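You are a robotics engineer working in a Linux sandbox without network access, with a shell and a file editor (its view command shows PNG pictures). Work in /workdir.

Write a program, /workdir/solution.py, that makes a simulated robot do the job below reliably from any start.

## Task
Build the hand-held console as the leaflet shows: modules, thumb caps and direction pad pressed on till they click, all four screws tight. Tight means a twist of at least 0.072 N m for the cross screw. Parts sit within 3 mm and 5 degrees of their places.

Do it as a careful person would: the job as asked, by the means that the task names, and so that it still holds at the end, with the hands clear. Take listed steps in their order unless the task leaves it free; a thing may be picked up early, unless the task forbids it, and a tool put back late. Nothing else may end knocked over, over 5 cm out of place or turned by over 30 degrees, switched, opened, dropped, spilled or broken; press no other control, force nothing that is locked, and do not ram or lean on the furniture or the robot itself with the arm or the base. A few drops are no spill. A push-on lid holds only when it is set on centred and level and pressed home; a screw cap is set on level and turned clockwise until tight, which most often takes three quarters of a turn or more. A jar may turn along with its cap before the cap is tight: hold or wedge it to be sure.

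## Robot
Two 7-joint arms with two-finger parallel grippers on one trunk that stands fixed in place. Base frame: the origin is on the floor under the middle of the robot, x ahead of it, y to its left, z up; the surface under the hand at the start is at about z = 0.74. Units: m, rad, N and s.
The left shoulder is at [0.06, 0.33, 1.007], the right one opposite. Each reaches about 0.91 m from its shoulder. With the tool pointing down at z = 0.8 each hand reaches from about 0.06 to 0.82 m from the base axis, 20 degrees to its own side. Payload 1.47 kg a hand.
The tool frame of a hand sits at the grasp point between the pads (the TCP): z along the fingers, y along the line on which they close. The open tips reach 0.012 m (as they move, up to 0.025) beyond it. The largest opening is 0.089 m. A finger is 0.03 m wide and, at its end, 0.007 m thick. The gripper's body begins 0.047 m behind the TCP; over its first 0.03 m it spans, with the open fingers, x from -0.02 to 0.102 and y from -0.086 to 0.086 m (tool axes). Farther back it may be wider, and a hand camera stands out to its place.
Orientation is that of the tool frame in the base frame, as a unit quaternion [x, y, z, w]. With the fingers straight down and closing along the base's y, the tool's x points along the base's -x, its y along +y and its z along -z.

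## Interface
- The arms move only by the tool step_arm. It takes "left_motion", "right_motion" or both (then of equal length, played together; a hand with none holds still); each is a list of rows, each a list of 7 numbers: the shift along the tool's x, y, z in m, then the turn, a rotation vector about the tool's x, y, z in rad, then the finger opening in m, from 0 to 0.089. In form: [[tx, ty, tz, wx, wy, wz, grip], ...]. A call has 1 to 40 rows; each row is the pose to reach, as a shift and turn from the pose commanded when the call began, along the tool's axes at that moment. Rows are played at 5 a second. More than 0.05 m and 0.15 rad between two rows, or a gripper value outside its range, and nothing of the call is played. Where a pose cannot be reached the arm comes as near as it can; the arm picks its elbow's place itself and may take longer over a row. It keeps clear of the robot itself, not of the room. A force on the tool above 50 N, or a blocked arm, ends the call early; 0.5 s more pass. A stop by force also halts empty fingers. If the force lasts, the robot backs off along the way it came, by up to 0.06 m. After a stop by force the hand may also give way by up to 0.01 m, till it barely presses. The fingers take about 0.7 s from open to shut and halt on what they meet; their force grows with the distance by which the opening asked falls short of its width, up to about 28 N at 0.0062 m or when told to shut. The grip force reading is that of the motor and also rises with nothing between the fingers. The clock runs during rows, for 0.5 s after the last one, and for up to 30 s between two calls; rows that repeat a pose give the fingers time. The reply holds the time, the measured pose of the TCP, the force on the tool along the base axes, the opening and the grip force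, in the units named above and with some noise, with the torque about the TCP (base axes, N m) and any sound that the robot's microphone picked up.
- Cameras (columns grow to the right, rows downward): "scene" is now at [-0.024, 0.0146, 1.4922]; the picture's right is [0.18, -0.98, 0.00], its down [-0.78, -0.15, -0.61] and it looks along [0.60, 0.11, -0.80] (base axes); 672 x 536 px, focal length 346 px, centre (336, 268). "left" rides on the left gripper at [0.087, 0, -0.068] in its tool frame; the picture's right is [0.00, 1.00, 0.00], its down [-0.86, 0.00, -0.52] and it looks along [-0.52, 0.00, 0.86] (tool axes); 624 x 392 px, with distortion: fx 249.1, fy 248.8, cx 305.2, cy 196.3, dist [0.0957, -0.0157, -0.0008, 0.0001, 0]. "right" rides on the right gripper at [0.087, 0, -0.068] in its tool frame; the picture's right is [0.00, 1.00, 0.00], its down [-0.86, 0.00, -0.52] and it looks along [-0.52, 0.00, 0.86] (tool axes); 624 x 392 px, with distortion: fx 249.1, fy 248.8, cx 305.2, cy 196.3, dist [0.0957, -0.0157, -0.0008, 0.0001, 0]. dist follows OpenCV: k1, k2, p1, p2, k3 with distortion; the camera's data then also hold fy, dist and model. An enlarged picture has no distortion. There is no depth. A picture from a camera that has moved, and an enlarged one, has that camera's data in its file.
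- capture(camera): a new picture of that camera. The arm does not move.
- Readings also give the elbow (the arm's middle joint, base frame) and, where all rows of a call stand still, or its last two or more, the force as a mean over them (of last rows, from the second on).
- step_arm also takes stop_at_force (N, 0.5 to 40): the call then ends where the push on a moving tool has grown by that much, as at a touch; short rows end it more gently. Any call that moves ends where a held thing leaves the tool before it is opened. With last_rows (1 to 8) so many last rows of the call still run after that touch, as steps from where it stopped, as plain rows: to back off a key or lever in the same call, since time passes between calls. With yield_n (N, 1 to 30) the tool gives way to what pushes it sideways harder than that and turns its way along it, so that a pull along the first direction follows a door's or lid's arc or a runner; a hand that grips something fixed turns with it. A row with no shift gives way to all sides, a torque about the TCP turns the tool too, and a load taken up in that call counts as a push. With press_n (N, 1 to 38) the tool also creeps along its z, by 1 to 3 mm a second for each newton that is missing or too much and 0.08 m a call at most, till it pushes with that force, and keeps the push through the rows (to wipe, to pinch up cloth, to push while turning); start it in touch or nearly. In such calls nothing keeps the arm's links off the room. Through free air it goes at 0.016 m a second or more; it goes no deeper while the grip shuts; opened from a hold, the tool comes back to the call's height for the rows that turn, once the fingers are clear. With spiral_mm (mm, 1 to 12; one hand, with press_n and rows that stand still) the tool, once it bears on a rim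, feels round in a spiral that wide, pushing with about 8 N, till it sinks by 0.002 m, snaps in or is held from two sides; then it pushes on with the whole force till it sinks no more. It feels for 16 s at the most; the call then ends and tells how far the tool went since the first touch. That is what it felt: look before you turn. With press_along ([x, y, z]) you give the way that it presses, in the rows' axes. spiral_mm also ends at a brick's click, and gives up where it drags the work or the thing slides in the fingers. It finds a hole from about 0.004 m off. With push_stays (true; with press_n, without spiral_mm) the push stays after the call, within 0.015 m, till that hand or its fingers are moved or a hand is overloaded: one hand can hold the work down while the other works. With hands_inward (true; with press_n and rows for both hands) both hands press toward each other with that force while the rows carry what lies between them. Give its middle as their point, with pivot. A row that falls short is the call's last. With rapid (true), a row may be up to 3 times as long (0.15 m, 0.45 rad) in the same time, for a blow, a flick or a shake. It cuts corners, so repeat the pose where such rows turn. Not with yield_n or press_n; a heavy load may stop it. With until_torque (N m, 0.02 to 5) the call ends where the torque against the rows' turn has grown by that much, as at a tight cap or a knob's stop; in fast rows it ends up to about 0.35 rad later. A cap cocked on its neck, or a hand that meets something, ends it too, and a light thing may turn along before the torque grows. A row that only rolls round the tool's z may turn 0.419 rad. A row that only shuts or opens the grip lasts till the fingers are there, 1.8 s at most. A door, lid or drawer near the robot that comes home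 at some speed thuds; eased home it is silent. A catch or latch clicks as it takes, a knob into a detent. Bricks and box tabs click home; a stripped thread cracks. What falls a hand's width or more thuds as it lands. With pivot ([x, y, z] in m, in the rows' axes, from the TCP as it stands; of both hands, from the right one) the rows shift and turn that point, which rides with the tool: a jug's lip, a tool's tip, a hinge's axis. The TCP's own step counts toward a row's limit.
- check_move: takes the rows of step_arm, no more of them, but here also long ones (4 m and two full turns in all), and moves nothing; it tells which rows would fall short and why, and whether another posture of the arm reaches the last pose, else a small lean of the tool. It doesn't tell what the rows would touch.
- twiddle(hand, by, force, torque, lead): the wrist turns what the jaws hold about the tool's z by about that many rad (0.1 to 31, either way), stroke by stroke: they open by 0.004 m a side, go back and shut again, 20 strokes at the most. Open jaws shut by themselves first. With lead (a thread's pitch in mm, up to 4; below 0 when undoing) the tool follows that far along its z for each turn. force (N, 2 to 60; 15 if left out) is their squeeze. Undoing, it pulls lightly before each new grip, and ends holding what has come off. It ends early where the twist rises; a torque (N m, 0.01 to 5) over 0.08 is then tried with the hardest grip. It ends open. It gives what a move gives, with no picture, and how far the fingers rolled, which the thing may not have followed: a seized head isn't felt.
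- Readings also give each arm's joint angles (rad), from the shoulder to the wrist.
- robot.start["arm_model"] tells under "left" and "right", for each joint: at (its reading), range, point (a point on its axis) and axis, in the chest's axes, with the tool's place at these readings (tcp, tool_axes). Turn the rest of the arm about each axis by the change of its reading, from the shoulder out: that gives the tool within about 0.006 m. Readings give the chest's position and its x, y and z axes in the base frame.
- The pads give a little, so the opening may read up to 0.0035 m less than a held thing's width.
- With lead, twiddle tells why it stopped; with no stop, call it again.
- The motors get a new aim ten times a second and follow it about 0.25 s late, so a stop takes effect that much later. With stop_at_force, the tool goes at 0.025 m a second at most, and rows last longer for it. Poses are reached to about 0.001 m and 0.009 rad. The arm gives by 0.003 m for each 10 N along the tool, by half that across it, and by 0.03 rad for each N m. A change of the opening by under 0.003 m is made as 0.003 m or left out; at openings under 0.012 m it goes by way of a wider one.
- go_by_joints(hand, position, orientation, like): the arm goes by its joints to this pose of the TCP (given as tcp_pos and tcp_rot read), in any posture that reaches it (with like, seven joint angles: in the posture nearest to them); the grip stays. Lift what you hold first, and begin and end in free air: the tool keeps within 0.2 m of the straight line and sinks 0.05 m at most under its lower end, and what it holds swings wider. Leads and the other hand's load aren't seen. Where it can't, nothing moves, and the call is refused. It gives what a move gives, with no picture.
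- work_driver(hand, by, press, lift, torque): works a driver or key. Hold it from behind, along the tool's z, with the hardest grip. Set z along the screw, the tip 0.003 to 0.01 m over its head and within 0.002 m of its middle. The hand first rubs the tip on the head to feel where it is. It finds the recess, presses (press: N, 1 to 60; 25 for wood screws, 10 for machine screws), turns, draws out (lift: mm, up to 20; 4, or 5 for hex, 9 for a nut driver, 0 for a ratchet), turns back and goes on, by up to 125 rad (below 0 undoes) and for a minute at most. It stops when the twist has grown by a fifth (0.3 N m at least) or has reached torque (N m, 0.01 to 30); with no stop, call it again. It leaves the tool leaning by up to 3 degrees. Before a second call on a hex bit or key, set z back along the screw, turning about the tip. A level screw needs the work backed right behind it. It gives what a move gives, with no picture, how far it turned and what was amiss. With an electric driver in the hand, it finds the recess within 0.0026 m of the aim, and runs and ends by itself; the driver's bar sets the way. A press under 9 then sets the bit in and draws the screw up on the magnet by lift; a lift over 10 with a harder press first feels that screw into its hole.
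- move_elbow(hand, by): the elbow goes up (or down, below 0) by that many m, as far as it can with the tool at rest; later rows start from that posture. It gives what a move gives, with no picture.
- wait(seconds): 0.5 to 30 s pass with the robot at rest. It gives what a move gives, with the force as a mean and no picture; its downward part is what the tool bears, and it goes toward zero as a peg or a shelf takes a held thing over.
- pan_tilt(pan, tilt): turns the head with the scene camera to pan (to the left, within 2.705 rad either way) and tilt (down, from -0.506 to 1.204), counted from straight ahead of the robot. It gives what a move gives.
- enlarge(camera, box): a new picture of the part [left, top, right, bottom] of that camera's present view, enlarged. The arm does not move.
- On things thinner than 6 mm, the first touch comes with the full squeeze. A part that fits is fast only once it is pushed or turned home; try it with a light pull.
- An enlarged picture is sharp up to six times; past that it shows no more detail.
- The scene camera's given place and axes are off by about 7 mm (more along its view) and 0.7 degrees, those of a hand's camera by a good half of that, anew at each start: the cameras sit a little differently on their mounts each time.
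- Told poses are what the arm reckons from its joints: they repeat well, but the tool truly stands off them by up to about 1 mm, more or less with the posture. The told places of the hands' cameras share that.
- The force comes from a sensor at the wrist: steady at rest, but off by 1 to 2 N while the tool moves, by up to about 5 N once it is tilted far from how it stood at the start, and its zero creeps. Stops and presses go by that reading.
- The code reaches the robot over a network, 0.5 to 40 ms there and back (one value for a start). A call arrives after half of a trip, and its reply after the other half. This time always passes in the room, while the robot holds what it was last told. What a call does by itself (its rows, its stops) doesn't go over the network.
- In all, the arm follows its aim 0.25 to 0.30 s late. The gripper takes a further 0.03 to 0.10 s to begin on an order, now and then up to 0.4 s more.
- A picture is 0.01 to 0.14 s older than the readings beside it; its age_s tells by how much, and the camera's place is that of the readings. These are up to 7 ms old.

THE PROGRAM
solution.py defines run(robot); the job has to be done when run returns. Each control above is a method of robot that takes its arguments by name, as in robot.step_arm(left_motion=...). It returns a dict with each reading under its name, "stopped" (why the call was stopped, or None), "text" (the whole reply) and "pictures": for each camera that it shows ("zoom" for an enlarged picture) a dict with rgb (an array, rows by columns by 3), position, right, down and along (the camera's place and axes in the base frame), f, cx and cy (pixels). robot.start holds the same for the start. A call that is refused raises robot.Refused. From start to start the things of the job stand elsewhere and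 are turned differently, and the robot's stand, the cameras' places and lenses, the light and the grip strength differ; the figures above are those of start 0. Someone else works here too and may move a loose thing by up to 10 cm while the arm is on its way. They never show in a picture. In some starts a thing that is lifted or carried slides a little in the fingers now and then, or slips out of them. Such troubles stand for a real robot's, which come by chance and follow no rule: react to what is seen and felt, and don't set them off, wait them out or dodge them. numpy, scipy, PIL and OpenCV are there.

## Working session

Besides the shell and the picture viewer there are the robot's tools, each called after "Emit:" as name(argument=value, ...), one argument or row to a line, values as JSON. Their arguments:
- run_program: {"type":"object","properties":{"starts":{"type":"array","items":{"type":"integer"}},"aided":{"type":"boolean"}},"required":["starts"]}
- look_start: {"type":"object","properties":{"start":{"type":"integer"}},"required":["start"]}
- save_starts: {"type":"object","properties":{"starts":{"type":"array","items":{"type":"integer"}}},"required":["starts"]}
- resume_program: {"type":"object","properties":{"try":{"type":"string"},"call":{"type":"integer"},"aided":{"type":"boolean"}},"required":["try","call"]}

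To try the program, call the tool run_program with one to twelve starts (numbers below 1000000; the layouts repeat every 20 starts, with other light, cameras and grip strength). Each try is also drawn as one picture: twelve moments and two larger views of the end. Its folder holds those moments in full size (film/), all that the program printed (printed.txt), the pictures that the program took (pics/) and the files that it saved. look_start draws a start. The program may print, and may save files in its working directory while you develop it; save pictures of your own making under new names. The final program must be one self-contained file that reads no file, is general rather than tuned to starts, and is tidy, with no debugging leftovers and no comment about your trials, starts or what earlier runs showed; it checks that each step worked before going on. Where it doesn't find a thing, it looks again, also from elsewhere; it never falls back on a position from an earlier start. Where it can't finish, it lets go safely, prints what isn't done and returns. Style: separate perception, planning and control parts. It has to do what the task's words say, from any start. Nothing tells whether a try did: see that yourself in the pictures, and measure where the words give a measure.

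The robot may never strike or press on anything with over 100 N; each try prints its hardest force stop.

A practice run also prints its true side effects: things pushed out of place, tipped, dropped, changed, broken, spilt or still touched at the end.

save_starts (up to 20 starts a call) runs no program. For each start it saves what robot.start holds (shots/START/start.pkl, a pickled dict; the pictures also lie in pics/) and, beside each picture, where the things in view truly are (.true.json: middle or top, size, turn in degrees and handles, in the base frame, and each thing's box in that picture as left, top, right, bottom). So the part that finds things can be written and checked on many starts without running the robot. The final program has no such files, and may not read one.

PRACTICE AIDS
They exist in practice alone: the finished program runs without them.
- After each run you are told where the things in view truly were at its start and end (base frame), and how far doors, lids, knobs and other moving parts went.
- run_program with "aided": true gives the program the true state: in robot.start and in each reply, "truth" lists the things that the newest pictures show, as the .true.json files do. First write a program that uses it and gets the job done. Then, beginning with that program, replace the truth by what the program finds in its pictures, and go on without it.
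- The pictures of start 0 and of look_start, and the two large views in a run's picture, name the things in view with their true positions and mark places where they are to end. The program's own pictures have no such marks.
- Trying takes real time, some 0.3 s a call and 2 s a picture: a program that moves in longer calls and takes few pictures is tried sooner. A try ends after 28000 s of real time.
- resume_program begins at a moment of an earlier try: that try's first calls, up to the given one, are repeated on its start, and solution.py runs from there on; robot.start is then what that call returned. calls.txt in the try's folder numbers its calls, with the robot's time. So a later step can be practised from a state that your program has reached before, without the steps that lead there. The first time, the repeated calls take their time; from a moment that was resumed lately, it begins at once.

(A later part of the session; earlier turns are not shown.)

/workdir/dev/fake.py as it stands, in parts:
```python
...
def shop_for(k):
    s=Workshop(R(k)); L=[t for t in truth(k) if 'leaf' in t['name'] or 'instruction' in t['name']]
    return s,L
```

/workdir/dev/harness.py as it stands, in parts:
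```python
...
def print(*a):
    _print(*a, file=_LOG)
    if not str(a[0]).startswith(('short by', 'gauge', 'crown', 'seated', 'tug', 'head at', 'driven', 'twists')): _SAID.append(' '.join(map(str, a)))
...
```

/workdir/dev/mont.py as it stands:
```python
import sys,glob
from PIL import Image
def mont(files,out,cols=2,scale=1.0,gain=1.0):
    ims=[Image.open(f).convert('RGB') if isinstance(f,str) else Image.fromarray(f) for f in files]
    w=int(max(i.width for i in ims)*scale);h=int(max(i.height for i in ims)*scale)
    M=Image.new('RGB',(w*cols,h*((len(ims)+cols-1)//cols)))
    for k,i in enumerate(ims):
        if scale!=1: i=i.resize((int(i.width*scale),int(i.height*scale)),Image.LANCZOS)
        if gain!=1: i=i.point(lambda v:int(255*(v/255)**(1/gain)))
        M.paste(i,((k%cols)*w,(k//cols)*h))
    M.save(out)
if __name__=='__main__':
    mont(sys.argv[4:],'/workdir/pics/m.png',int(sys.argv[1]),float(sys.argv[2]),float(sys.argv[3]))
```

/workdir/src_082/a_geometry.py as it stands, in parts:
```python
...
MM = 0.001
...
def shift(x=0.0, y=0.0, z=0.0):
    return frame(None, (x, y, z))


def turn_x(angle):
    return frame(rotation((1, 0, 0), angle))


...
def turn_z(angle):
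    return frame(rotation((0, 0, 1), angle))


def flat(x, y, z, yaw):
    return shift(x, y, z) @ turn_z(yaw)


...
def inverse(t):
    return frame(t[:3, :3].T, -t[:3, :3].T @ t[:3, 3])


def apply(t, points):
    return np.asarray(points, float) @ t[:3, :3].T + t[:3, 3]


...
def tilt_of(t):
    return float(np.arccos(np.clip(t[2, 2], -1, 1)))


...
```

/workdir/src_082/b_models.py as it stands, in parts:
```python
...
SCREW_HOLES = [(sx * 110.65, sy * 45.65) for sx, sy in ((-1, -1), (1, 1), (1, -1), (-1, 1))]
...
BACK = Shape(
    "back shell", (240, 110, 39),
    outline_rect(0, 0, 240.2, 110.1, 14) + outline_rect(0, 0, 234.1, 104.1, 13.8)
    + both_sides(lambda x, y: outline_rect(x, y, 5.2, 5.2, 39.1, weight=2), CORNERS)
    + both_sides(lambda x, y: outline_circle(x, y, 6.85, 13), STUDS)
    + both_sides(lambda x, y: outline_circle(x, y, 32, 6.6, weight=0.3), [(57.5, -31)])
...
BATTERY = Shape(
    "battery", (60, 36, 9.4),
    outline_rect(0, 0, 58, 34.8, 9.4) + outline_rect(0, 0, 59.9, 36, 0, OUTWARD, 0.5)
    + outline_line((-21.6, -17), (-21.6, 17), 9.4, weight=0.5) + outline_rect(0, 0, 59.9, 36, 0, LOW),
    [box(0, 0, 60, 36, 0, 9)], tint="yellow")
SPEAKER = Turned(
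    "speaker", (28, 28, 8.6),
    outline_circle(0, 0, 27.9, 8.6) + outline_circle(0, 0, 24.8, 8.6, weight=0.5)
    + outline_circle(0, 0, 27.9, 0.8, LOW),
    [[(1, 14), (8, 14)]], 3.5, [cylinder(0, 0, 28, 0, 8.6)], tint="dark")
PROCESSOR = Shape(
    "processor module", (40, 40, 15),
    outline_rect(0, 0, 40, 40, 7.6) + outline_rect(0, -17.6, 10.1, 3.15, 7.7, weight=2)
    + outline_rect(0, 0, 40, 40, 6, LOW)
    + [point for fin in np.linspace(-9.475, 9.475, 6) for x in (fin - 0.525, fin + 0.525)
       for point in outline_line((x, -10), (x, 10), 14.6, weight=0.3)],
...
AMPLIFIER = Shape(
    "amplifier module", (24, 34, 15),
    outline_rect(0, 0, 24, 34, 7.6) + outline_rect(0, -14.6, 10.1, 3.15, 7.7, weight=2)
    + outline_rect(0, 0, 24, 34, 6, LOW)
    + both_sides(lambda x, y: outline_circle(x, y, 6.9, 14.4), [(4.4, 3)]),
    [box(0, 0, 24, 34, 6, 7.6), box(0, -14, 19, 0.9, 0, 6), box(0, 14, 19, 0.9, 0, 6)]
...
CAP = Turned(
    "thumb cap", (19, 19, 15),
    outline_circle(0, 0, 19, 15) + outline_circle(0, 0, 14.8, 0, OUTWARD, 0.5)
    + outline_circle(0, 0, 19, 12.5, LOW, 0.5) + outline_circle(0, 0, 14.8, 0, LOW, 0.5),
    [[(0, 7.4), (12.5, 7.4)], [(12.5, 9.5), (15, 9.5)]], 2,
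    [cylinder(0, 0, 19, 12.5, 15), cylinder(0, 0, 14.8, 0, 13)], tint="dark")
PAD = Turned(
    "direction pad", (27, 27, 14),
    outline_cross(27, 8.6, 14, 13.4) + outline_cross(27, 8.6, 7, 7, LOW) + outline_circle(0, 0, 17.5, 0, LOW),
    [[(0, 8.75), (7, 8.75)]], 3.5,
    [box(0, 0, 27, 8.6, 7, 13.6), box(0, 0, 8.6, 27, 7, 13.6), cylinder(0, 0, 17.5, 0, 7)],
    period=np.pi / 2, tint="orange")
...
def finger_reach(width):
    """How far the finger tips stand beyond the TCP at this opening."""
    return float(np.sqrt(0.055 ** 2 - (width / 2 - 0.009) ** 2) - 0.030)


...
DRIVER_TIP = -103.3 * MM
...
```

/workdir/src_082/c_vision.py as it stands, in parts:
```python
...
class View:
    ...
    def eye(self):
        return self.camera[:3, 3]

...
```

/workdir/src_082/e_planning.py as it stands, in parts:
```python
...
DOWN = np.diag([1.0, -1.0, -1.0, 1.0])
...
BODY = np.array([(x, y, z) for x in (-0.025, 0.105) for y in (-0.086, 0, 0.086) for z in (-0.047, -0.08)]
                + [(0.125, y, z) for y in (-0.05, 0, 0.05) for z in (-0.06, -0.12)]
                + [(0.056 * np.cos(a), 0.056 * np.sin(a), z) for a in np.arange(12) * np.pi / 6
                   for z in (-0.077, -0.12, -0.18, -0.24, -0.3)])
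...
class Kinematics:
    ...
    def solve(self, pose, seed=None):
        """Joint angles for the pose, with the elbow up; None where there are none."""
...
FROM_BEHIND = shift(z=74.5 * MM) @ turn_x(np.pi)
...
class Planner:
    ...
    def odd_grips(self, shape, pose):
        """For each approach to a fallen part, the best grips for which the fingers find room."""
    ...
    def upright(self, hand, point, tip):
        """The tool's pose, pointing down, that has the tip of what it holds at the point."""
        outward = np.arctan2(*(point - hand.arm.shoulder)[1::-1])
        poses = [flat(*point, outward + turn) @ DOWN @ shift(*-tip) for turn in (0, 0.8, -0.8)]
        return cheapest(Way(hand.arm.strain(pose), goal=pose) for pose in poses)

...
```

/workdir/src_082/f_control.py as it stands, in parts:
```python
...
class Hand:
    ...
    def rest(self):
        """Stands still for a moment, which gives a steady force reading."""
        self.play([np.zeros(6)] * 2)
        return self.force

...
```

View /workdir/pics/m.png

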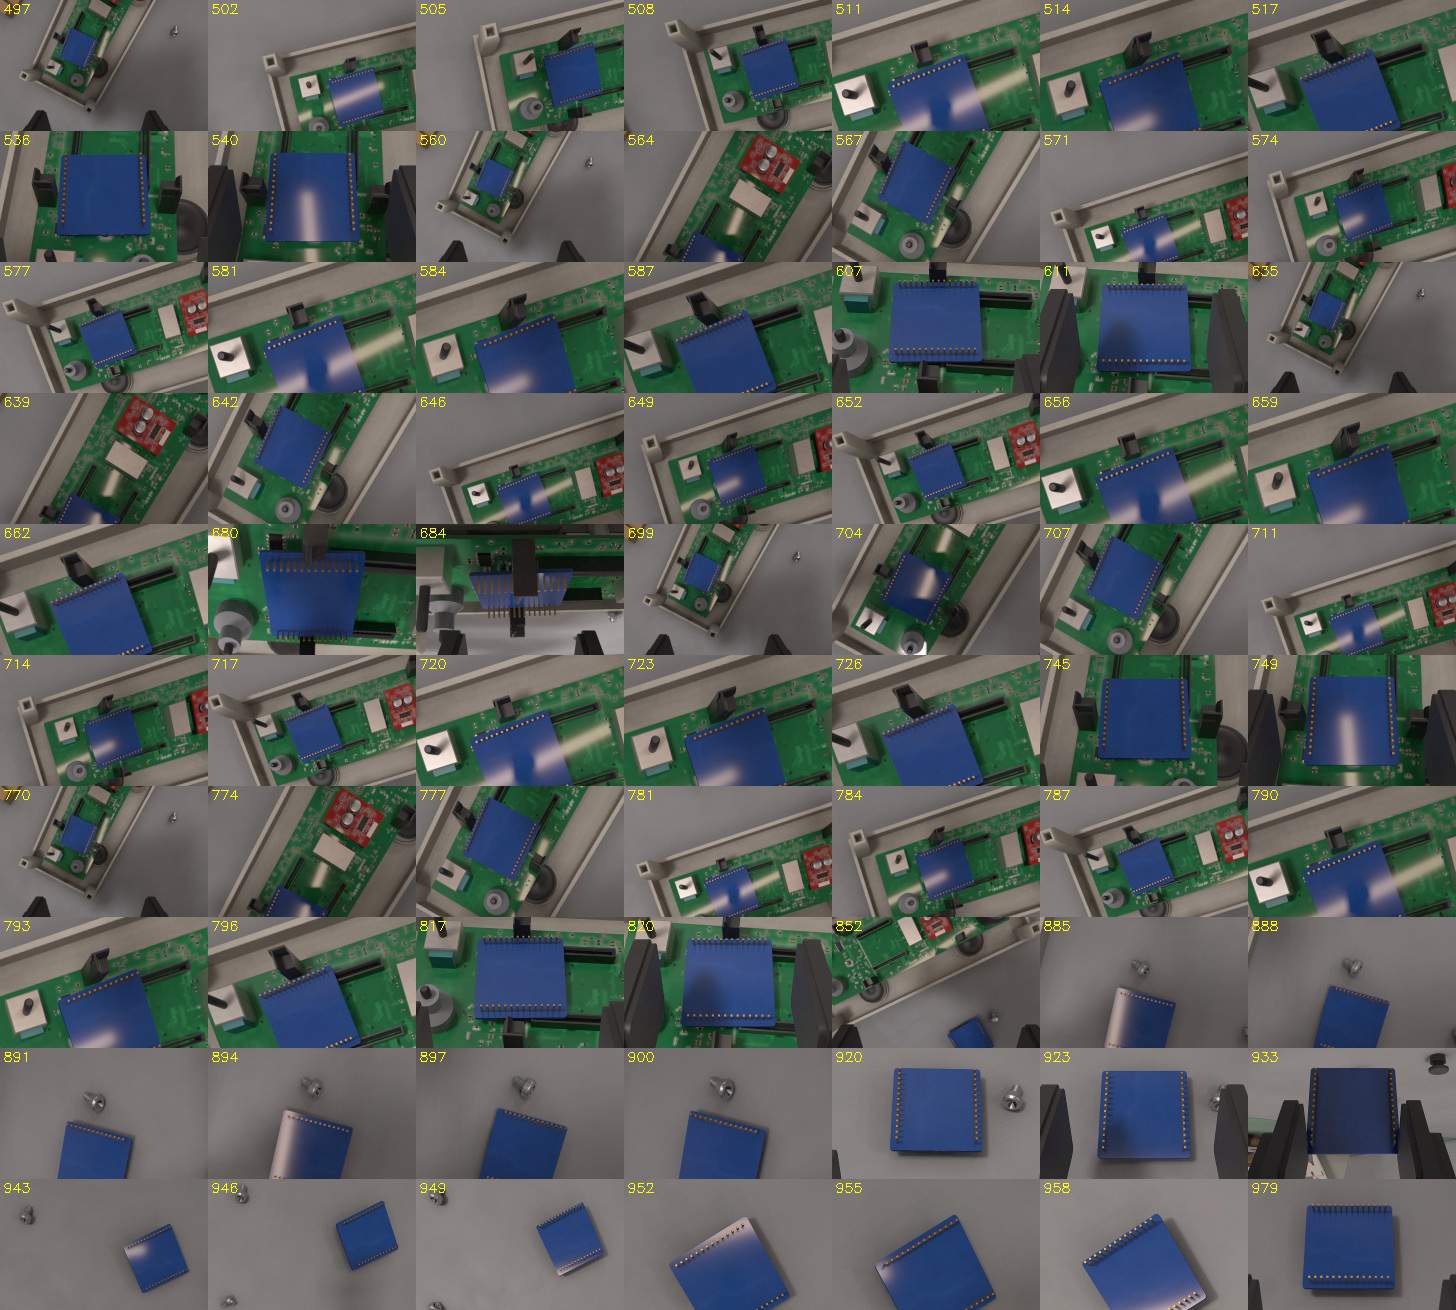

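```bash
cd /workdir && python3 - <<'EOF'
import glob,json,re,numpy as np,cv2
from PIL import Image
ns=[920,923,933,979, 983, 993, 1013,1022, 1046, 1050, 1077, 1085,1110, 1114, 1138, 1147, 1191, 1204, 1209, 1236, 1250, 1255, 1284, 1305, 1309, 1316, 1325, 1336, 1341, 1369, 1380, 1385, 1409, 1420, 1425]
W,H=240,151; cols=6
out=np.zeros((H*((len(ns)+cols-1)//cols),W*cols,3),np.uint8)
for k,n in enumerate(ns):
    f='runs/082_start167/pics/%03d_zoom.png'%n
    im=cv2.resize(np.asarray(Image.open(f).convert('RGB')),(W,H),interpolation=cv2.INTER_AREA).copy()
    im=(255*(im/255.)**0.75).astype(np.uint8)
    j=json.load(open(f[:-3]+'json'))
    cv2.putText(im,'%d z%.0f a%.0f'%(n,j['position'][2]*1e3,np.degrees(np.arccos(-j['along'][2]))),(3,13),0,0.45,(255,255,0),1)
    out[k//cols*H:k//cols*H+H,k%cols*W:k%cols*W+W]=im
Image.fromarray(out).save('pics/m.png')
EOF
grep -n "^PROCESSOR" -A12 src/b_models.py; grep -n "^AMPLIFIER" -A12 src/b_models.py; grep -n "def module\|def pins" -A12 src/b_models.py; grep -n "def recognise_tumbled" -A48 src/d_survey.py | cut -d- -f2-; grep -n "def convincing" -A6 src/*.py; grep -n "def near_level" -A6 src/*.py; ls dev
```

```text
200:PROCESSOR = Shape(
201-    "processor module", (40, 40, 15),
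202-    outline_rect(0, 0, 40, 40, 7.6) + outline_rect(0, -17.6, 10.1, 3.15, 7.7, weight=2)
203-    + outline_rect(0, 0, 40, 40, 6, LOW)
204-    + [point for fin in np.linspace(-9.475, 9.475, 6) for x in (fin - 0.525, fin + 0.525)
205-       for point in outline_line((x, -10), (x, 10), 14.6, weight=0.3)],
206-    [box(0, 0, 40, 40, 6, 7.6), box(0, 0, 20, 20, 7.6, 14.6), box(0, -17, 35, 0.9, 0, 6), box(0, 17, 35, 0.9, 0, 6)],
207-    tint="blue")
208-
209-AMPLIFIER = Shape(
210-    "amplifier module", (24, 34, 15),
211-    outline_rect(0, 0, 24, 34, 7.6) + outline_rect(0, -14.6, 10.1, 3.15, 7.7, weight=2)
212-    + outline_rect(0, 0, 24, 34, 6, LOW)
209:AMPLIFIER = Shape(
210-    "amplifier module", (24, 34, 15),
211-    outline_rect(0, 0, 24, 34, 7.6) + outline_rect(0, -14.6, 10.1, 3.15, 7.7, weight=2)
212-    + outline_rect(0, 0, 24, 34, 6, LOW)
213-    + both_sides(lambda x, y: outline_circle(x, y, 6.9, 14.4), [(4.4, 3)]),
214-    [box(0, 0, 24, 34, 6, 7.6), box(0, -14, 19, 0.9, 0, 6), box(0, 14, 19, 0.9, 0, 6)]
215-    + both_sides(lambda x, y: [cylinder(x, y, 6.9, 7.6, 14.4)], [(4.4, 3)]),
216-    tint="red")
217-
218-CAP = Turned(
219-    "thumb cap", (19, 19, 15),
220-    outline_circle(0, 0, 19, 15) + outline_circle(0, 0, 14.8, 0, OUTWARD, 0.5)
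221-    + outline_circle(0, 0, 19, 12.5, LOW, 0.5) + outline_circle(0, 0, 14.8, 0, LOW, 0.5),
152:def recognise_tumbled(shape, looks, low, high, layers, admits, blockers):
    """Rated fits, the best first, of a part that may lie any way up in a pose that the scene `admits`.

    Its lowest point is in one of the layers, each a floor and a height over it.
    """
    def ranked(starts):
        fits = [settle_fit(shape, start, views, 0.75 * step, ASKEW, blockers) for start in starts]
        return [(rate(shape, result, views) * min(1.0, 2 * result.weakest / (result.quality + 1e-6)), result)
                for result in fits if admits(shape, result.pose, 2 * MM)]

    def best_first(rated):
        return sorted(rated, key=lambda entry: -entry[0] * np.sqrt(entry[1].support))
    views, small = sum(looks, []), shape.radius < 0.04
    step = shape.radius / (14 if small else 30)
    rated = []
    for floor, height in layers:
        places = Plan(views, low, high, floor + height / 3, step)
        if shape not in STEEL_BACKED and shape not in BANDS:
            tint = tinted(places.image / np.median([bench_colour(view) for view in views], axis=0), shape.tint)
            places.valid &= cv2.blur(tint.astype(np.float32), (int(shape.radius / step),) * 2) > 0.15
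        if not places.valid.any():
            continue
        starts = []
        for pose in search_tumbled(shape, looks, places, floor, height, np.pi if small else 0.55):
            if len(starts) == 24:
                break
            if not any(alike(shape, pose, start) for start in starts) and admits(shape, pose, 3 * step):
                starts.append(pose)
        rated += ranked(starts)
    sides = [np.eye(4)] + [shift(*shape.middle) @ turn_x(np.pi) @ shift(*-shape.middle)] * small
    rated += ranked(twin for _, result in best_first(rated)[:3] for side in sides
                    for twin in look_alikes(shape, result.pose @ side))
    rocks = [shift(*shape.middle) @ turn(angle) @ shift(*-shape.middle)
             for turn in (turn_x, turn_y) for angle in (-0.2, 0.2)]
    rated += ranked(result.pose @ rock for _, result in best_first(rated)[:2 * small] for rock in rocks)
    return best_first(rated)


def settle_fit(shape, pose, views, doubt, leaning=LEVEL, blockers=()):
    """Fits a part that lies about `doubt` from the given pose."""
    rise = 0.006 if leaning > 0.05 else 0.0012
    swing = 1e-4 if shape.period == 0 else 2 * doubt / shape.radius
    spread = [2 * doubt, 2 * doubt, rise, leaning, leaning, swing]
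    pixel = min(np.linalg.norm(view.eye - pose[:3, 3]) / view.focal for view in views)
    last = max(0.4 * MM, 1.5 * pixel)
    reaches = np.geomspace(max(doubt, last) * (2 if leaning > 0.05 else 1), last, 6 if leaning > 0.05 else 4)
    if not isinstance(shape, Lying):
        return fit(shape, pose, views, spread, reaches, blockers)
    spread = [rise, 2 * doubt, 2 * doubt, min(swing, 0.2), leaning, 1e-4]
src/d_survey.py:81:def convincing(shape, rating):
src/d_survey.py-82-    return rating > (0.65 if shape.body is SCREW else 0.55)
src/d_survey.py-83-
src/d_survey.py-84-
src/d_survey.py-85-def yaws_for(shape, step):
src/d_survey.py-86-    if shape.period == 0:
src/d_survey.py-87-        return np.zeros(1)
src/d_survey.py:96:def near_level(shape, pose):
src/d_survey.py-97-    return tilt_of(pose) < (0.4 if shape is BOARD else TILTED)
src/d_survey.py-98-
src/d_survey.py-99-
src/d_survey.py-100-def recognise(shape, views, low, high, bases, step):
src/d_survey.py-101-    """Fits of the part with its middle between two corners, each with its rating, the best first."""
src/d_survey.py-102-    if shape is LYING_SCREW:
ampx.py
capx.py
ck.txt
drift.py
drv.py
e1.py
fake.py
final_079.py
final_082.py
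fv.py
g1.pkl
g1.py
g2.pkl
g2.py
g3.pkl
g3.py
g4.py
g5.py
g6.py
g_job_old.txt
geo.py
harness.py
k1.py
kin0.py
lib0.py
lint.py
load.py
m1.py
m10.py
m11.py
m12.py
m13.py
m14.py
m15.py
m16.py
m17.py
m18.py
m2.py
m3.py
m30.py
m31.py
m4.py
m5.py
m6.py
m7.py
m8.py
m9.py
mods.py
mont.py
multi.pkl
odd.py
off.py
pr.py
refine.py
reg.py
scr.py
scr2.py
scr3.py
slips.py
sub.py
surveys
t1.py
t2.py
t3.py
t4.py
t5.py
t6.py
t7.py
t8.py
t9.py
tum.py
u1.py
views0.pkl
wall.py
wk.py
wrap.py
x1.py
x10.py
x11.py
x12.py
x2.py
x3.py
x4.py
x5.py
x6.py
x7.py
x8.py
x9.py
```

View /workdir/pics/m.png

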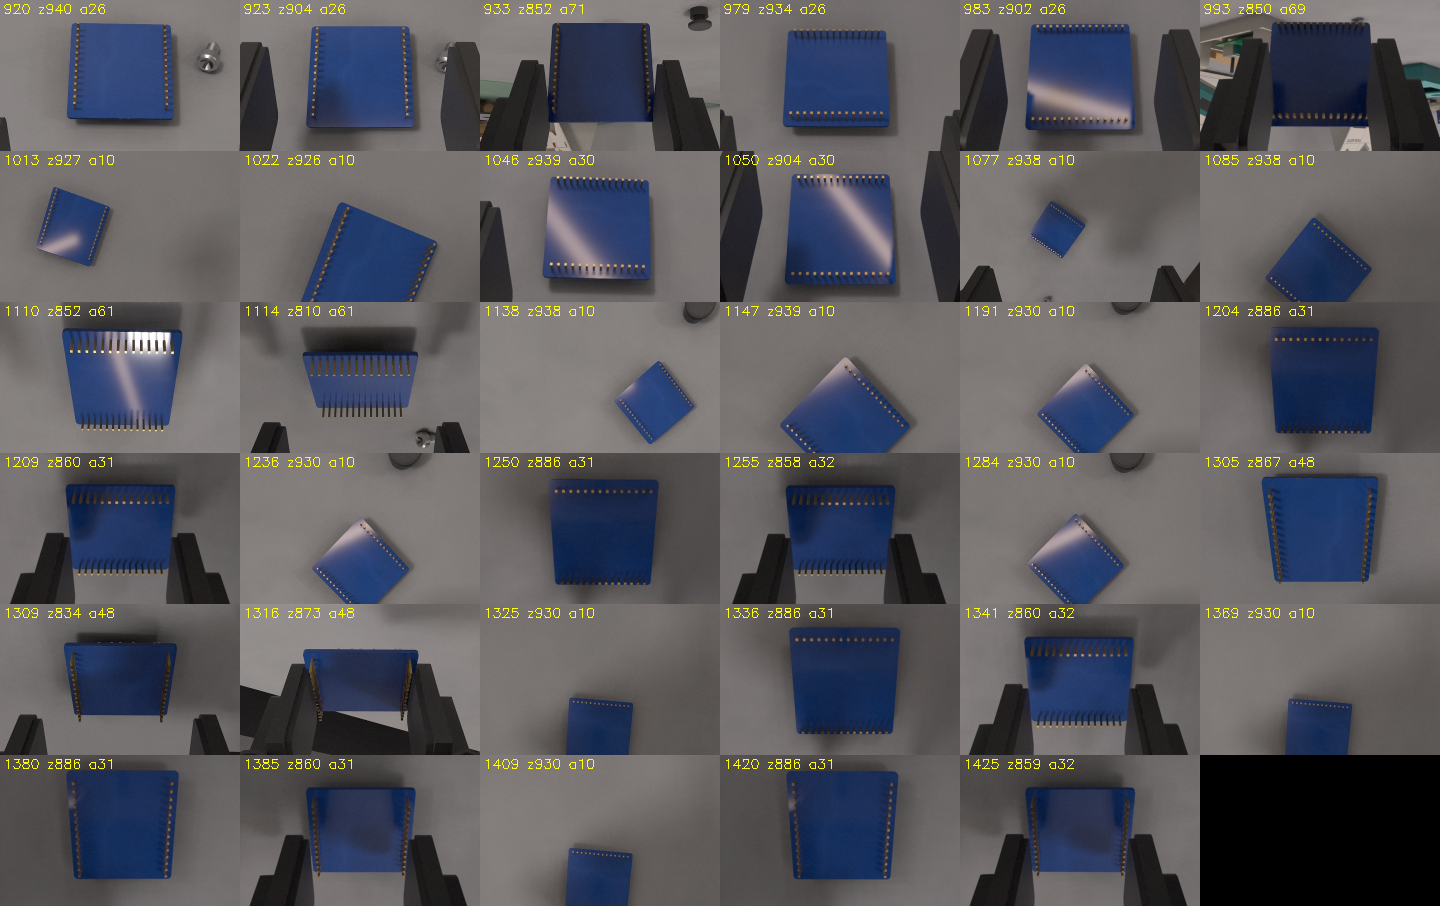

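```bash
cd /workdir; cat dev/load.py dev/fake.py | head -60; grep -n "^SCREW_HOLES" src/*.py; grep -h "pass_over" runs/07[1368]_*/log.txt | awk '{print $3,$4}' | sort | uniq -c; for d in runs/07[1368]_*; do grep -m1 "pass_over" $d/log.txt | awk -v d=$d '$3=="left"{print d}'; done; for d in runs/07[1368]_start1[024]5; do echo $d; grep -m2 "calibrate" $d/log.txt; grep -m1 "hover " $d/log.txt; grep "track front shell" $d/log.txt | tail -1 | cut -c1-120; done; grep -h "best_turn \(processor\|amplifier\)" runs/07[1368]_*/log.txt | sed 's/.*best_turn \([a-z]*\).*rating \([0-9.]*\).*/\1 \2/' | sort | uniq -c | awk '{printf "%s %s x%s; ", $2,$3,$1}'
```

```text
import sys,pickle,glob,time,json;sys.path.insert(0,'/workdir/dev')
for _f in sorted(glob.glob('/workdir/src/*.py')): exec(compile(open(_f).read(),_f,'exec'))
from mont import mont
np.set_printoptions(precision=2,suppress=True,linewidth=200)
def truth(s):
    T={}
    for c in ['scene','left','right']:
        for t in json.load(open(f'/workdir/shots/{s%20}/pics/000_{c}.true.json'))['things']: T[(t['name'],tuple(t['centre']))]=t
    return list(T.values())
def bright(rgb): return (255*(rgb/255)**.7).astype(np.uint8)
def overlay(shape,pose,v,im=None,col=(255,0,255)):
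    im=bright(v.rgb) if im is None else im
    P=edge_matches(shape,pose,v,.0005); P=(*P[:3],P[3]*P[4])
    for u,w in zip(v.project(P[0])[0],P[3]): cv2.circle(im,(int(u[0]*8),int(u[1]*8)),8,col if w>0 else (255,255,0),-1,cv2.LINE_AA,3)
    return im
def fmt(X): return '(%.1f %.1f %.1f yaw %.1f tilt %.1f)'%(*(X[:3,3]*1e3),np.degrees(yaw_of(X)),np.degrees(tilt_of(X)))
def planpic(p): return np.clip(p.image.transpose(1,0,2)[::-1,::-1],0,255).astype(np.uint8)
exec(open('/workdir/dev/load.py').read())
class R:
    def __init__(s,k): s.start=pickle.load(open(f'/workdir/shots/{k}/start.pkl','rb'))
def shop_for(k):
    s=Workshop(R(k)); L=[t for t in truth(k) if 'leaf' in t['name'] or 'instruction' in t['name']]
    return s,L
src/b_models.py:134:SCREW_HOLES = [(sx * 110.65, sy * 45.65) for sx, sy in ((-1, -1), (1, 1), (1, -1), (-1, 1))]
     47 left right
     51 right left
runs/073_start118
runs/078_start145
runs/071_start105
> calibrate left (626.3 -25.0 734.9 yaw -84.7 tilt 0.3) [54s]
> calibrate right (416.0 107.0 739.3 yaw -4.9 tilt 0.0) [178s]
> hover left screw    [1229s]
    track front shell [1354, 1355, 1357, 1358] (405.1 106.6 754.1 yaw -4.1 tilt 0.5) q0.85 s352  moved [-0.2  -0.21 -0.1
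runs/076_start125
> calibrate left (619.6 -31.8 734.5 yaw -85.3 tilt 0.3) [49s]
> calibrate right (433.0 117.4 740.1 yaw -34.8 tilt 0.1) [161s]
> hover left screw    [937s]
    track front shell [1458, 1459, 1461, 1462] (429.6 120.0 753.4 yaw -35.2 tilt 0.4) q0.89 s326  moved [-0.19  0.21 -0.
runs/078_start145
> calibrate left (630.9 -33.7 738.0 yaw -85.2 tilt 0.2) [54s]
> calibrate right (545.5 32.8 739.8 yaw -55.0 tilt 0.1) [167s]
> hover right screw    [870s]
    track front shell [1364, 1365, 1367, 1368] (541.2 27.6 754.5 yaw -54.0 tilt 0.2) q0.88 s136  moved [-0.17  0.27 -0.2
amplifier 0.28 x1; amplifier 0.40 x1; amplifier 0.53 x1; amplifier 0.95 x1; amplifier 0.96 x3; amplifier 0.98 x8; amplifier 0.99 x8; amplifier 1.00 x41; processor 0.48 x1; processor 0.74 x1; processor 0.81 x2; processor 0.84 x1; processor 0.85 x1; processor 0.86 x1; processor 0.87 x1; processor 0.88 x2; processor 0.89 x1; processor 0.91 x2; processor 0.92 x1; processor 0.93 x3; processor 0.94 x3; processor 0.95 x2; processor 0.96 x1; processor 0.97 x8; processor 0.98 x6; processor 0.99 x7; processor 1.00 x6; 
```

```bash
cd /workdir && sed -n 30,84p src/d_survey.py; sed -n 100,150p src/d_survey.py
```

```text
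def tint_share(shape, pose, views, bench_colours):
    """The share of the part's top, or of its coloured band, that shows the colour expected of it."""
    steps = np.linspace(-0.42, 0.42, 9)
    spots = np.array([(x, y, 0) for x in steps for y in steps]) * shape.size
    if shape in BANDS:
        spots[:, 0] = BANDS[shape] + 0.005 * spots[:, 0] / shape.size[0]
    x, y, hx, hy, _, top, is_round = shape.solids.T
    away = np.abs(spots[:, None, :2] - np.c_[x, y])
    over = np.where(is_round > 0, np.linalg.norm(away, axis=2) < 0.9 * hx, (away < np.c_[hx, hy]).all(axis=2))
    spots[:, 2] = (over * top).max(axis=1)
    shares, tint = [], "metal" if shape in STEEL_BACKED and pose[2, 2] < 0.2 else shape.tint
    for view, bench in zip(views, bench_colours):
        pixels = view.project(apply(pose, spots[over.any(axis=1)]))[0]
        pixels = pixels[view.inside(pixels) & ~view.masked(pixels)]
        if len(pixels):
            shares.append(tinted(view.sample(pixels[:, None])[:, 0] / bench, tint))
    return float(np.concatenate(shares).mean()) if shares else 0.0


def enclosed(mask):
    """The mask with its holes filled."""
    outlines, _ = cv2.findContours(mask.astype(np.uint8), cv2.RETR_EXTERNAL, cv2.CHAIN_APPROX_SIMPLE)
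    return cv2.drawContours(np.zeros(mask.shape, np.uint8), outlines, -1, 1, cv2.FILLED) > 0


def bench_colour(view):
    """The commonest colour among the plain, nearly grey parts of a picture."""
    pixels = view.image[::6, ::6].reshape(-1, 3)
    grey = pixels[(pixels.max(axis=1) < 1.25 * pixels.min(axis=1)) & (pixels[:, 1] > 0.75 * np.median(pixels[:, 1]))]
    return np.median(grey if len(grey) else pixels, axis=0)


def steel_look(pose, views):
    """How well a lying screw at this pose shows a head with facets, and a shank that stands out from the bench."""
    plan = Plan(views, pose[:2, 3] - 0.018, pose[:2, 3] + 0.018, pose[2, 3] + 4 * MM, 0.2 * MM)
    x, y, _ = apply(inverse(pose), plan.points[plan.valid]).T / MM
    grey = plan.image[plan.valid].mean(axis=1)
    head, shank = grey[(np.abs(x) < 1.4) & (np.abs(y) < 3.5)], grey[(np.abs(x + 5.5) < 2.5) & (np.abs(y) < 2)]
    if not (head.size and shank.size):
        return 0.0
    bench = np.median(grey)
    return float(min(1.0, head.std() / (0.11 * bench)) * min(1.0, np.abs(shank - bench).mean() / (0.09 * bench)))


def rate(shape, result, views):
    """How much a fit looks like the part, from 0 to 1."""
    colour = tint_share(shape, result.pose, views, [bench_colour(view) for view in views])
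    look = steel_look(result.pose, views) if shape is LYING_SCREW else 1.0
    return result.quality * look * float(np.clip(0.3 + colour / 0.5, 0, 1))


def convincing(shape, rating):
    return rating > (0.65 if shape.body is SCREW else 0.55)


def recognise(shape, views, low, high, bases, step):
    """Fits of the part with its middle between two corners, each with its rating, the best first."""
    if shape is LYING_SCREW:
        rated = [entry for base in bases for entry in recognise_screw(views, low, high, base)]
    else:
        tilts = [np.eye(4)] + [shift(z=-0.004) @ turn_x(side * 0.28) for side in (-1, 1) if shape is BOARD]
        places = [entry for base in bases
                  for entry in search(shape, views, low, high, base, step, yaws_for(shape, step))]
        fits = [settle_fit(shape, place @ tilt, views, 2 * step, leaning_of(shape))
                for _, place in sorted(places, key=lambda entry: -entry[0])[:12] for tilt in tilts]
        rated = [(rate(shape, result, views), result) for result in fits]
    return sorted(rated, key=lambda entry: -entry[0])


def spots(plan, allowed, count):
    """Places of a screw's size that are full of detail and plain all round, each with a mark, the best first."""
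    detail = np.linalg.norm(plan.image - cv2.GaussianBlur(plan.image, (0, 0), 0.5 * MM / plan.step + 1.1), axis=2)
    busy = np.clip((detail - 3 * np.median(detail[plan.valid])) / 6, 0, 1)
    inner, smooth = (cv2.GaussianBlur(busy, (0, 0), spread * MM / plan.step) for spread in (2.5, 1.5))
    radius = 10 * MM / plan.step + 1.7
    ring = [np.roll(smooth, np.round(radius * np.array([np.sin(a), np.cos(a)])).astype(int), (0, 1))
            for a in np.arange(20) * np.pi / 10]
    in_sight = cv2.distanceTransform(np.pad(plan.valid, 1).astype(np.uint8), cv2.DIST_L2, 3)[1:-1, 1:-1] > radius + 1
    mark = (inner - 0.6 * np.sort(ring, axis=0)[-2] - np.mean(ring, axis=0)) * allowed * in_sight
    peaks = (mark == cv2.dilate(mark, np.ones((int(0.012 / plan.step),) * 2, np.uint8))) & (mark > 0.1)
    return [(float(mark[peaks][k]), plan.points[peaks][k]) for k in np.argsort(-mark[peaks])[:count]]


def recognise_screw(views, low, high, base):
    """Rated fits of a screw. Steel has the bench's colour, so it is first picked out as a small busy spot."""
    plan = Plan(views, low - 0.014, high + 0.014, base + 4 * MM, 0.3 * MM)
    rated = []
    for mark, point in spots(plan, True, 2) if plan.valid.any() else []:
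        starts = search(LYING_SCREW, views, point[:2] - 4.5 * MM, point[:2] + 4.5 * MM, base, 0.2 * MM,
                        np.arange(48) * np.pi / 24, 4)
        fits = [settle_fit(LYING_SCREW, start, views, 0.5 * MM) for _, start in starts]
        rated += [(rate(LYING_SCREW, result, views) * min(1.0, mark / 0.35) ** 2, result) for result in fits]
    return rated


def alike(shape, a, b):
    """Whether two poses of a part are much the same."""
    turn = a[:3, 2] @ b[:3, 2] if shape.period == 0 else (np.trace(a[:3, :3].T @ b[:3, :3]) - 1) / 2
    return turn > 0.94 and np.linalg.norm(apply(a, shape.middle) - apply(b, shape.middle)) < 0.35 * shape.radius


def look_alikes(shape, pose):
    """The turns about its own z at which the part's outline is nearly the same."""
    count = 1 if shape.period < 6 else 4 if shape is PROCESSOR else 2
    return [pose @ turn_z(2 * np.pi * k / count) for k in range(count)]
```

```bash
cd /workdir && cat > /tmp/r1.py <<'EOF'
exec(open('/workdir/dev/fake.py').read())
import re
s,_=shop_for(5); P=s.planner
tip=apply(inverse(FROM_BEHIND),(0,0,DRIVER_TIP)); print(tip)
for h in s.hands:
    for z in (0.074,0.062):
        out=[]
        for d in np.arange(.64,.72,.005):
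            p=np.r_[h.arm.shoulder[:2]+d*np.array([np.cos(.6),-np.sign(h.arm.shoulder[1])*np.sin(.6)]),.74+z]
            w=P.upright(h,p,tip); j=h.arm.solve(flat(*p,0)@DOWN@shift(*-tip))
            out.append('%.3f:%.1f/%s'%(d,w.cost,'%.2f'%j[3] if j is not None else '-'))
        print(h.side,z,*out)
sh=[h.arm.shoulder[:2] for h in s.hands]
res=[]
for run in sorted(glob.glob('runs/07[1368]_*')):
    m=re.findall(r'track front shell \[[^\]]*\] \(([-\d.]+) ([-\d.]+) [-\d.]+ yaw ([-\d.]+)',open(run+'/log.txt').read())
    if not m: continue
    x,y,a=map(float,m[-1]); C=flat(x/1e3,y/1e3,0,np.radians(a))
    pts=apply(C,[(a*MM,b*MM,0) for a,b in SCREW_HOLES])[:,:2]
    D=np.array([np.linalg.norm(pts-q,axis=1) for q in sh])
    res.append((D.max(axis=1).min(),D.min(axis=0).max(),run[5:]))
print([('%.3f %.3f %s'%r) for r in sorted(res)[-12:]])
EOF
python3 /tmp/r1.py
cat > /tmp/r2.py <<'EOF'
exec(open('/workdir/dev/fake.py').read())
s,_=shop_for(7); P=s.planner
s.console.pose=flat(.607,.172,.74,-1.47); s.console.fitted=[(BACK,np.eye(4))]
for shape,t in ((PROCESSOR,np.pi),(AMPLIFIER,np.pi-.42),(BATTERY,np.pi),(SPEAKER,np.pi),(CAP,np.pi),(PAD,np.pi)):
    pose=turn_z(.5)@turn_x(t); pose=shift(.45,-.1,.74-apply(pose,shape.hull)[:,2].min())@pose
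    t0=time.time(); G=P.odd_grips(shape,pose); print(shape.name,len(G),time.time()-t0)
    for g in G[:6]:
        tool=pose@g.tool; laid=g.rest@g.tool
        lean=lambda T: np.arctan2(T[2,0],-T[2,2])
        print('  cost %.2f w%.0f lean %.2f -> %.2f tilt %.0f  part over floor %.1f body %.1f'%(g.cost,g.width*1e3,lean(tool),lean(laid),np.degrees(tilt_of(g.rest)),apply(g.rest,shape.hull)[:,2].min()*1e3,apply(laid,BODY)[:,2].min()*1e3),'tips in part',apply(g.tool,(0,0,finger_reach(g.width)))*1e3, 'up',g.rest[2,:3],'pick body %.0f'%((apply(tool,BODY)[:,2].min()-.74)*1e3))
EOF
python3 /tmp/r2.py; sed -n 13,15p src/e_planning.py; sed -n '/^class Room/,/^# ====/p' src/e_planning.py
```

```text
[ 0.   -0.    0.18]
left 0.074 0.640:0.0/1.10 0.645:0.0/1.06 0.650:0.0/1.01 0.655:0.1/0.96 0.660:0.3/0.91 0.665:0.5/0.84 0.670:0.7/0.77 0.675:0.9/0.68 0.680:inf/0.55 0.685:inf/- 0.690:inf/- 0.695:inf/- 0.700:inf/- 0.705:inf/- 0.710:inf/- 0.715:inf/-
left 0.062 0.640:0.0/1.14 0.645:0.0/1.10 0.650:0.0/1.05 0.655:0.0/1.01 0.660:0.1/0.96 0.665:0.3/0.90 0.670:0.5/0.84 0.675:0.7/0.77 0.680:1.0/0.67 0.685:inf/0.53 0.690:inf/- 0.695:inf/- 0.700:inf/- 0.705:inf/- 0.710:inf/- 0.715:inf/-
right 0.074 0.640:0.0/1.10 0.645:0.0/1.06 0.650:0.0/1.01 0.655:0.1/0.96 0.660:0.3/0.91 0.665:0.5/0.85 0.670:0.7/0.78 0.675:0.9/0.69 0.680:inf/0.56 0.685:inf/- 0.690:inf/- 0.695:inf/- 0.700:inf/- 0.705:inf/- 0.710:inf/- 0.715:inf/-
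right 0.062 0.640:0.0/1.14 0.645:0.0/1.10 0.650:0.0/1.06 0.655:0.0/1.01 0.660:0.1/0.96 0.665:0.3/0.90 0.670:0.5/0.84 0.675:0.7/0.77 0.680:1.0/0.68 0.685:inf/0.54 0.690:inf/- 0.695:inf/- 0.700:inf/- 0.705:inf/- 0.710:inf/- 0.715:inf/-
['0.551 0.550 073_start122', '0.555 0.428 078_start139', '0.557 0.557 078_start136', '0.559 0.559 071_start109', '0.561 0.431 073_start119', '0.562 0.562 076_start129', '0.639 0.635 078_start140', '0.642 0.637 073_start120', '0.644 0.644 071_start100', '0.654 0.654 076_start127', '0.656 0.653 078_start145', '0.658 0.658 078_start147']
BODY = np.array([(x, y, z) for x in (-0.025, 0.105) for y in (-0.086, 0, 0.086) for z in (-0.047, -0.08)]
                + [(0.125, y, z) for y in (-0.05, 0, 0.05) for z in (-0.06, -0.12)]
                + [(0.056 * np.cos(a), 0.056 * np.sin(a), z) for a in np.arange(12) * np.pi / 6
class Room:
    """What the hands have to keep off: the bench with the things on it, and the leaflet at its back.

    Until the leaflet has been seen, they keep off the back of the bench along its whole length.
    """

    def __init__(self):
        self.foot, self.half_width = flat(0.78, 0.1, BENCH, 0), 2.0
        self.survey = None

    def gaps(self, points):
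        """How far the points are in front of the leaflet's face, or beside it."""
        local = apply(inverse(self.foot @ turn_y(LEAFLET_LEAN)), points)
        return np.maximum(-local[..., 0], np.abs(local[..., 1]) - self.half_width)

    def gap(self, points):
        return float(self.gaps(points).min())

    def crowding(self, tool, width):
        """By how much the gripper at this pose comes nearer to the leaflet than it should; infinite on the bench."""
        body = apply(tool, BODY)
        low = body[body[:, 2] < BENCH + OVER_PARTS]
        if len(low) and (low[:, 2].min() < BENCH + OVER_BARE
                         or self.survey.spare[self.survey.plan.cells(low)].min() < 0.028):
            return np.inf
        return max(0.0, 0.008 - self.gap(body), 0.003 - self.gap(apply(tool, finger_points(width))))

    def admits(self, tool, width):
        return self.crowding(tool, width) == 0


class Grip:
    """A way to take a part: where the finger tips are in the part's frame, and how far apart.

    At a yaw of zero the fingers close along the part's y. A lean turns the tool about that line, a roll across it.
    `edge` is how far from the middle of the fingers' ends the part is taken, `axle` the height of a lying round part.
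    In a `bearing` grip the fingers' ends are set on the part. `rest` is the part's pose over a place on the bench
    at which it is laid down, `leeway` how far short of the grip the fingers may be stopped, and `shortfall` by how
    much their opening may read less than the width.
    """

    def __init__(self, x, y, tips, yaw, width, play=12, edge=0, lean=0.0, roll=0.0, axle=None, risk=0.0, bearing=False,
                 shortfall=3.6):
        self.tips, self.width, self.bearing, self.shortfall = tips * MM, width * MM, bearing, shortfall * MM
        self.rest, self.leeway = np.eye(4), max(1.2 * MM, 3.2 * MM - self.tips)
        self.opening = min(WIDE_OPEN, self.width + play * MM)
        self.cost = risk + 2 * float(np.hypot(lean, roll))
        tool = (flat(x * MM, y * MM, 0, yaw) @ DOWN @ turn_y(lean) @ turn_x(roll)
                @ shift(-edge * MM, 0, -finger_reach(self.width)))
        lack = self.tips - apply(tool, np.r_[finger_points(self.width), finger_points(self.opening)])[:, 2].min()
        aside = 0.0 if axle is None else (axle * MM - lack) * np.tan(roll)
        self.tool = shift(z=lack) @ turn_z(yaw) @ shift(y=aside) @ turn_z(-yaw) @ tool

    def footprint(self):
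        """Points of the part's frame that the fingers sweep or lean over, with a margin."""
        ys = np.linspace(self.width / 2, self.opening / 2 + 0.0095, 12)
        return apply(self.tool, [(x, side * y, finger_reach(self.width) - back) for x in np.linspace(-0.017, 0.017, 24)
                                 for y in ys for side in (-1, 1) for back in (0, 0, 0.012)])


class OddGrip(Grip):
    """A grip on a part that has fallen. It is laid down as near to its proper attitude as the hand can lean
    while the gripper's body keeps the given headroom over the bench."""

    ATTITUDES = np.array([DOWN @ turn_y(lean) @ turn_x(roll)
                          for lean in np.arange(-25, 37) * 0.03 for roll in np.arange(-4, 5) * 0.08])

    def __init__(self, shape, tool, width, opening, bite, cost, headroom):
        self.tool, self.width, self.opening, self.bearing = tool, width, opening, False
        self.leeway, self.shortfall = max(1.2 * MM, bite - 2 * MM), min(7 * MM, 0.65 * width)
        hold, ups = inverse(tool), self.ATTITUDES[:, 2, :3].T
        part, fingers, body = ((points @ ups).min(axis=0)
                               for points in (apply(hold, shape.hull), finger_points(opening), BODY))
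        floors = np.minimum(part, fingers - 0.5 * MM)
        misses = np.abs(np.arccos(np.clip((hold @ shape.own)[:3, 2] @ ups, -1, 1)) - tilt_of(shape.own))
        costs = 3 * misses + 10 * np.clip(misses - 1.3, 0, 0.6) + 80 * (part - floors) + 0.4 * np.arccos(-ups[2])
        costs[body - floors < headroom + 0.5 * MM] = np.inf
        best = np.argmin(costs)
        laid = self.ATTITUDES[best] @ hold
        self.rest = turn_z(-yaw_of(laid)) @ shift(*-apply(laid, shape.middle)[:2], -floors[best]) @ laid
        self.cost = cost + costs[best]


def approaches(shape, pose, walls):
    """Tool frames at the part's middle whose fingers close on opposite faces of it, nearly so, or along given walls."""
    body = pose @ shape.own
    body, turns = (body, (0, np.pi / 2)) if shape.body.period else (spun(body, UP), np.arange(6) * np.pi / 6)
    lines = [body[:3, 2]] + [(body @ turn_z(turn))[:3, 1] for turn in turns]
    lines = [line for line in lines if abs(line[2]) < 0.65]
    lines += [unit([*unit(line[:2]), np.sign(line[2]) * max(0.15, abs(line[2]) - 0.3)])
              for line in lines if abs(line[2]) > 0.25]
    lines += [wall for wall in walls if all(abs(wall @ line) < 0.995 for line in lines)]
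    for line, lean in itertools.product(lines + [-line for line in lines],
                                        (-0.52, -0.42, -0.2, 0, 0.3, 0.6, 0.88, 1.0, 1.07)):
        down = unit(line * line[2] - UP)
        yield frame(np.c_[np.cross(line, down), line, down], apply(pose, shape.middle)) @ turn_y(lean)


def pinches(points):
    """Where the fingers' ends may go to pinch a part whose points are given along the tool's axes, from its middle.

    Each comes as a cost, the middle between the ends, the width, and how far inside the pads the part is met.
    """
    nearest, side = points[:, 2].min(), np.abs(points[:, 0]).max()
    edges = np.unique(np.round(np.linspace(-1, 1, 9) * min(0.02, 0.0105 + 0.3 * side), 3))
    for edge, depth in itertools.product(edges, np.arange(nearest + 3 * MM, min(8 * MM, nearest + 0.034), 1.25 * MM)):
        inside = np.minimum(0.015 - np.abs(points[:, 0] - edge), depth - points[:, 2])
        sure, near = points[inside > 2 * MM], points[inside > -1.5 * MM, 1]
        if len(sure) < 6 or np.ptp(near) > np.ptp(sure[:, 1]) + 1 * MM:
            continue
        faces = sure[:, 1].min(), sure[:, 1].max()
        met = [(inside > 2 * MM) & (np.abs(points[:, 1] - face) < 0.3 * MM) for face in faces]
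        first, second = (points[contact].mean(axis=0) * [1, 0, 1] for contact in met)
        width, bite = faces[1] - faces[0], min(inside[contact].max() for contact in met)
        skew = np.linalg.norm(first - second) / max(width, 1 * MM)
        if 4 * MM < width < WIDE_OPEN - 0.008 and skew < 0.9:
            cost = (max(4 * skew, 14 * skew - 4) + 50 * np.linalg.norm(first + second)
                    + 300 * max(0.0, 5 * MM - bite) + 5 * abs(edge))
            yield cost, (edge, np.mean(faces), depth), width, bite


def either_way(x, y, tips, yaw, width, play=12, leans=(0,), edge=9, risk=0.0):
    """A grip with the camera on one side or the other. A leaning one takes the part near the lower finger corner."""
    return [Grip(x, y, tips, yaw + turn, width, play, -edge * np.sign(lean), lean, risk=risk)
            for turn in (0, np.pi) for lean in leans]


def looking_at(point, distance, yaw, slant=0.0):
    """The tool's pose at which the camera has the point a little above the middle of its picture.

    Without a slant the camera is right over the point; with one it stands off to the tool's x.
    """
    rot = turn_z(yaw) @ DOWN @ turn_y(CAMERA_LEAN - 0.17 - slant)
    sight = (rot @ CAMERA)[:3, :3] @ [0, -np.sin(0.17), np.cos(0.17)]
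    return frame(rot[:3, :3], np.asarray(point) - distance * sight - rot[:3, :3] @ CAMERA[:3, 3])


def spread_out(poses, count):
    """Some of the poses, as differently turned as can be."""
    turns = Rotation.from_matrix([pose[:3, :3] for pose in poses])
    axes = np.array([pose[:3, 2] for pose in poses])
    nearest, chosen = np.full(len(poses), np.inf), [0]
    while len(chosen) < min(count, len(poses)):
        last = chosen[-1]
        other = (turns * turns[last].inv()).magnitude() + np.linalg.norm(axes - axes[last], axis=1)
        nearest = np.minimum(nearest, other)
        chosen.append(int(np.argmax(nearest)))
    return [poses[k] for k in chosen]


def free_places(survey, room, size, margin, yaws):
    """Level poses at which a thing of this size stands on bare bench, with the room left round each."""
    places = np.stack(np.meshgrid(np.arange(0.28, 0.68, 0.008), np.arange(-0.3, 0.45, 0.008)), axis=-1).reshape(-1, 2)
    radius = min(size[1] / 2, 0.014)
    xs, ys = (np.linspace(radius - s / 2, s / 2 - radius, int(s / 0.012) + 1) for s in size[:2])
    spots = np.array([(x, y, 0) for x in xs for y in ys])
    for yaw in yaws:
        spare = room[survey.plan.cells(places[:, None] + apply(turn_z(yaw), spots)[:, :2])].min(axis=1) - radius
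        yield yaw, places[spare > margin], spare[spare > margin]


def relay_places(survey, shape, pose, shoulders):
    """Free places for a part that both hands reach, the best first."""
    room = survey.room(without=[(shape, pose)])
    found = []
    for yaw, places, spare in free_places(survey, room, shape.size, 0.012, np.radians(np.arange(0, 180, 30))):
        reach = np.linalg.norm(places[:, None] - np.array(shoulders)[:, :2], axis=2)
        cost = (10 * np.clip(np.maximum(reach - 0.58, 0.36 - reach), 0, None).sum(axis=1)
                + 30 * np.clip(0.045 - spare, 0, None) + 0.5 * np.linalg.norm(places - pose[:2, 3], axis=1)
                + 20 * np.clip(survey.front_edge() + 0.06 + shape.radius / 2 - places[:, 0], 0, None))
        if len(places):
            found += [(cost.min(), flat(*places[np.argmin(cost)], survey.height, yaw + turn)) for turn in (0, np.pi)]
    return sorted(found, key=lambda entry: entry[0])


def work_spot(survey, seen_at, shoulders):
    """Where the back shell is best built on: within reach of the nearer hand for sure, and of both if possible."""
    room = survey.room(without=[(BACK, seen_at)])
    near, far = sorted(shoulders, key=lambda shoulder: np.linalg.norm(shoulder - seen_at[:3, 3]))
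    best = np.inf, seen_at
    here = [(yaw_of(seen_at), seen_at[None, :2, 3], np.array([0.03]))]
    options = free_places(survey, room, BACK.size, 0.012, yaw_of(seen_at) + np.radians(np.arange(-90, 90, 10)))
    for moved, (yaw, places, spare) in enumerate(itertools.chain(here, options)):
        if not len(places):
            continue
        corners, ends = (places[:, None] + apply(turn_z(yaw), points)[:, :2]
                         for points in (corners_of(BACK)[::2], [(-0.086, 0, 0), (0.086, 0, 0)]))
        first, second = np.linalg.norm(corners - near[:2], axis=2), np.linalg.norm(ends - far[:2], axis=2)
        cost = (40 * np.clip(np.maximum(first - 0.68, 0.29 - first), 0, None).max(axis=1)
                + np.clip(15 * np.maximum(second - 0.65, 0.33 - second).max(axis=1), 0, 0.9) + 0.5 * second.max(axis=1)
                + 20 * np.clip(survey.front_edge() + 0.05 - corners[..., 0].min(axis=1), 0, None)
                + 30 * np.clip(0.032 - spare, 0, None) + 0.05 * abs(wrap(yaw - yaw_of(seen_at))) + 0.1 * bool(moved))
        if cost.min() < best[0]:
            best = cost.min(), flat(*places[np.argmin(cost)], seen_at[2, 3], yaw)
    return best[1]


# ======================================================================== planning: the steps of the leafletTraceback (most recent call last):
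  File "/tmp/r2.py", line 6, in <module>
    t0=time.time(); G=P.odd_grips(shape,pose); print(shape.name,len(G),time.time()-t0)
                      ~~~~~~~~~~~^^^^^^^^^^^^
  File "/workdir/src/e_planning.py", line 541, in odd_grips
    grip = next(filter(free, (grip for grip in ranked if grip.cost < least - 0.3)), None)
  File "/workdir/src/e_planning.py", line 530, in free
    return (fingers[:, 2].min() > floor and self.room.admits(tool, grip.opening)
                                            ~~~~~~~~~~~~~~~~^^^^^^^^^^^^^^^^^^^^
  File "/workdir/src/e_planning.py", line 144, in admits
    return self.crowding(tool, width) == 0
           ~~~~~~~~~~~~~^^^^^^^^^^^^^
  File "/workdir/src/e_planning.py", line 139, in crowding
    or self.survey.spare[self.survey.plan.cells(low)].min() < 0.028):
       ^^^^^^^^^^^^^^^^^
AttributeError: 'NoneType' object has no attribute 'spare'
```

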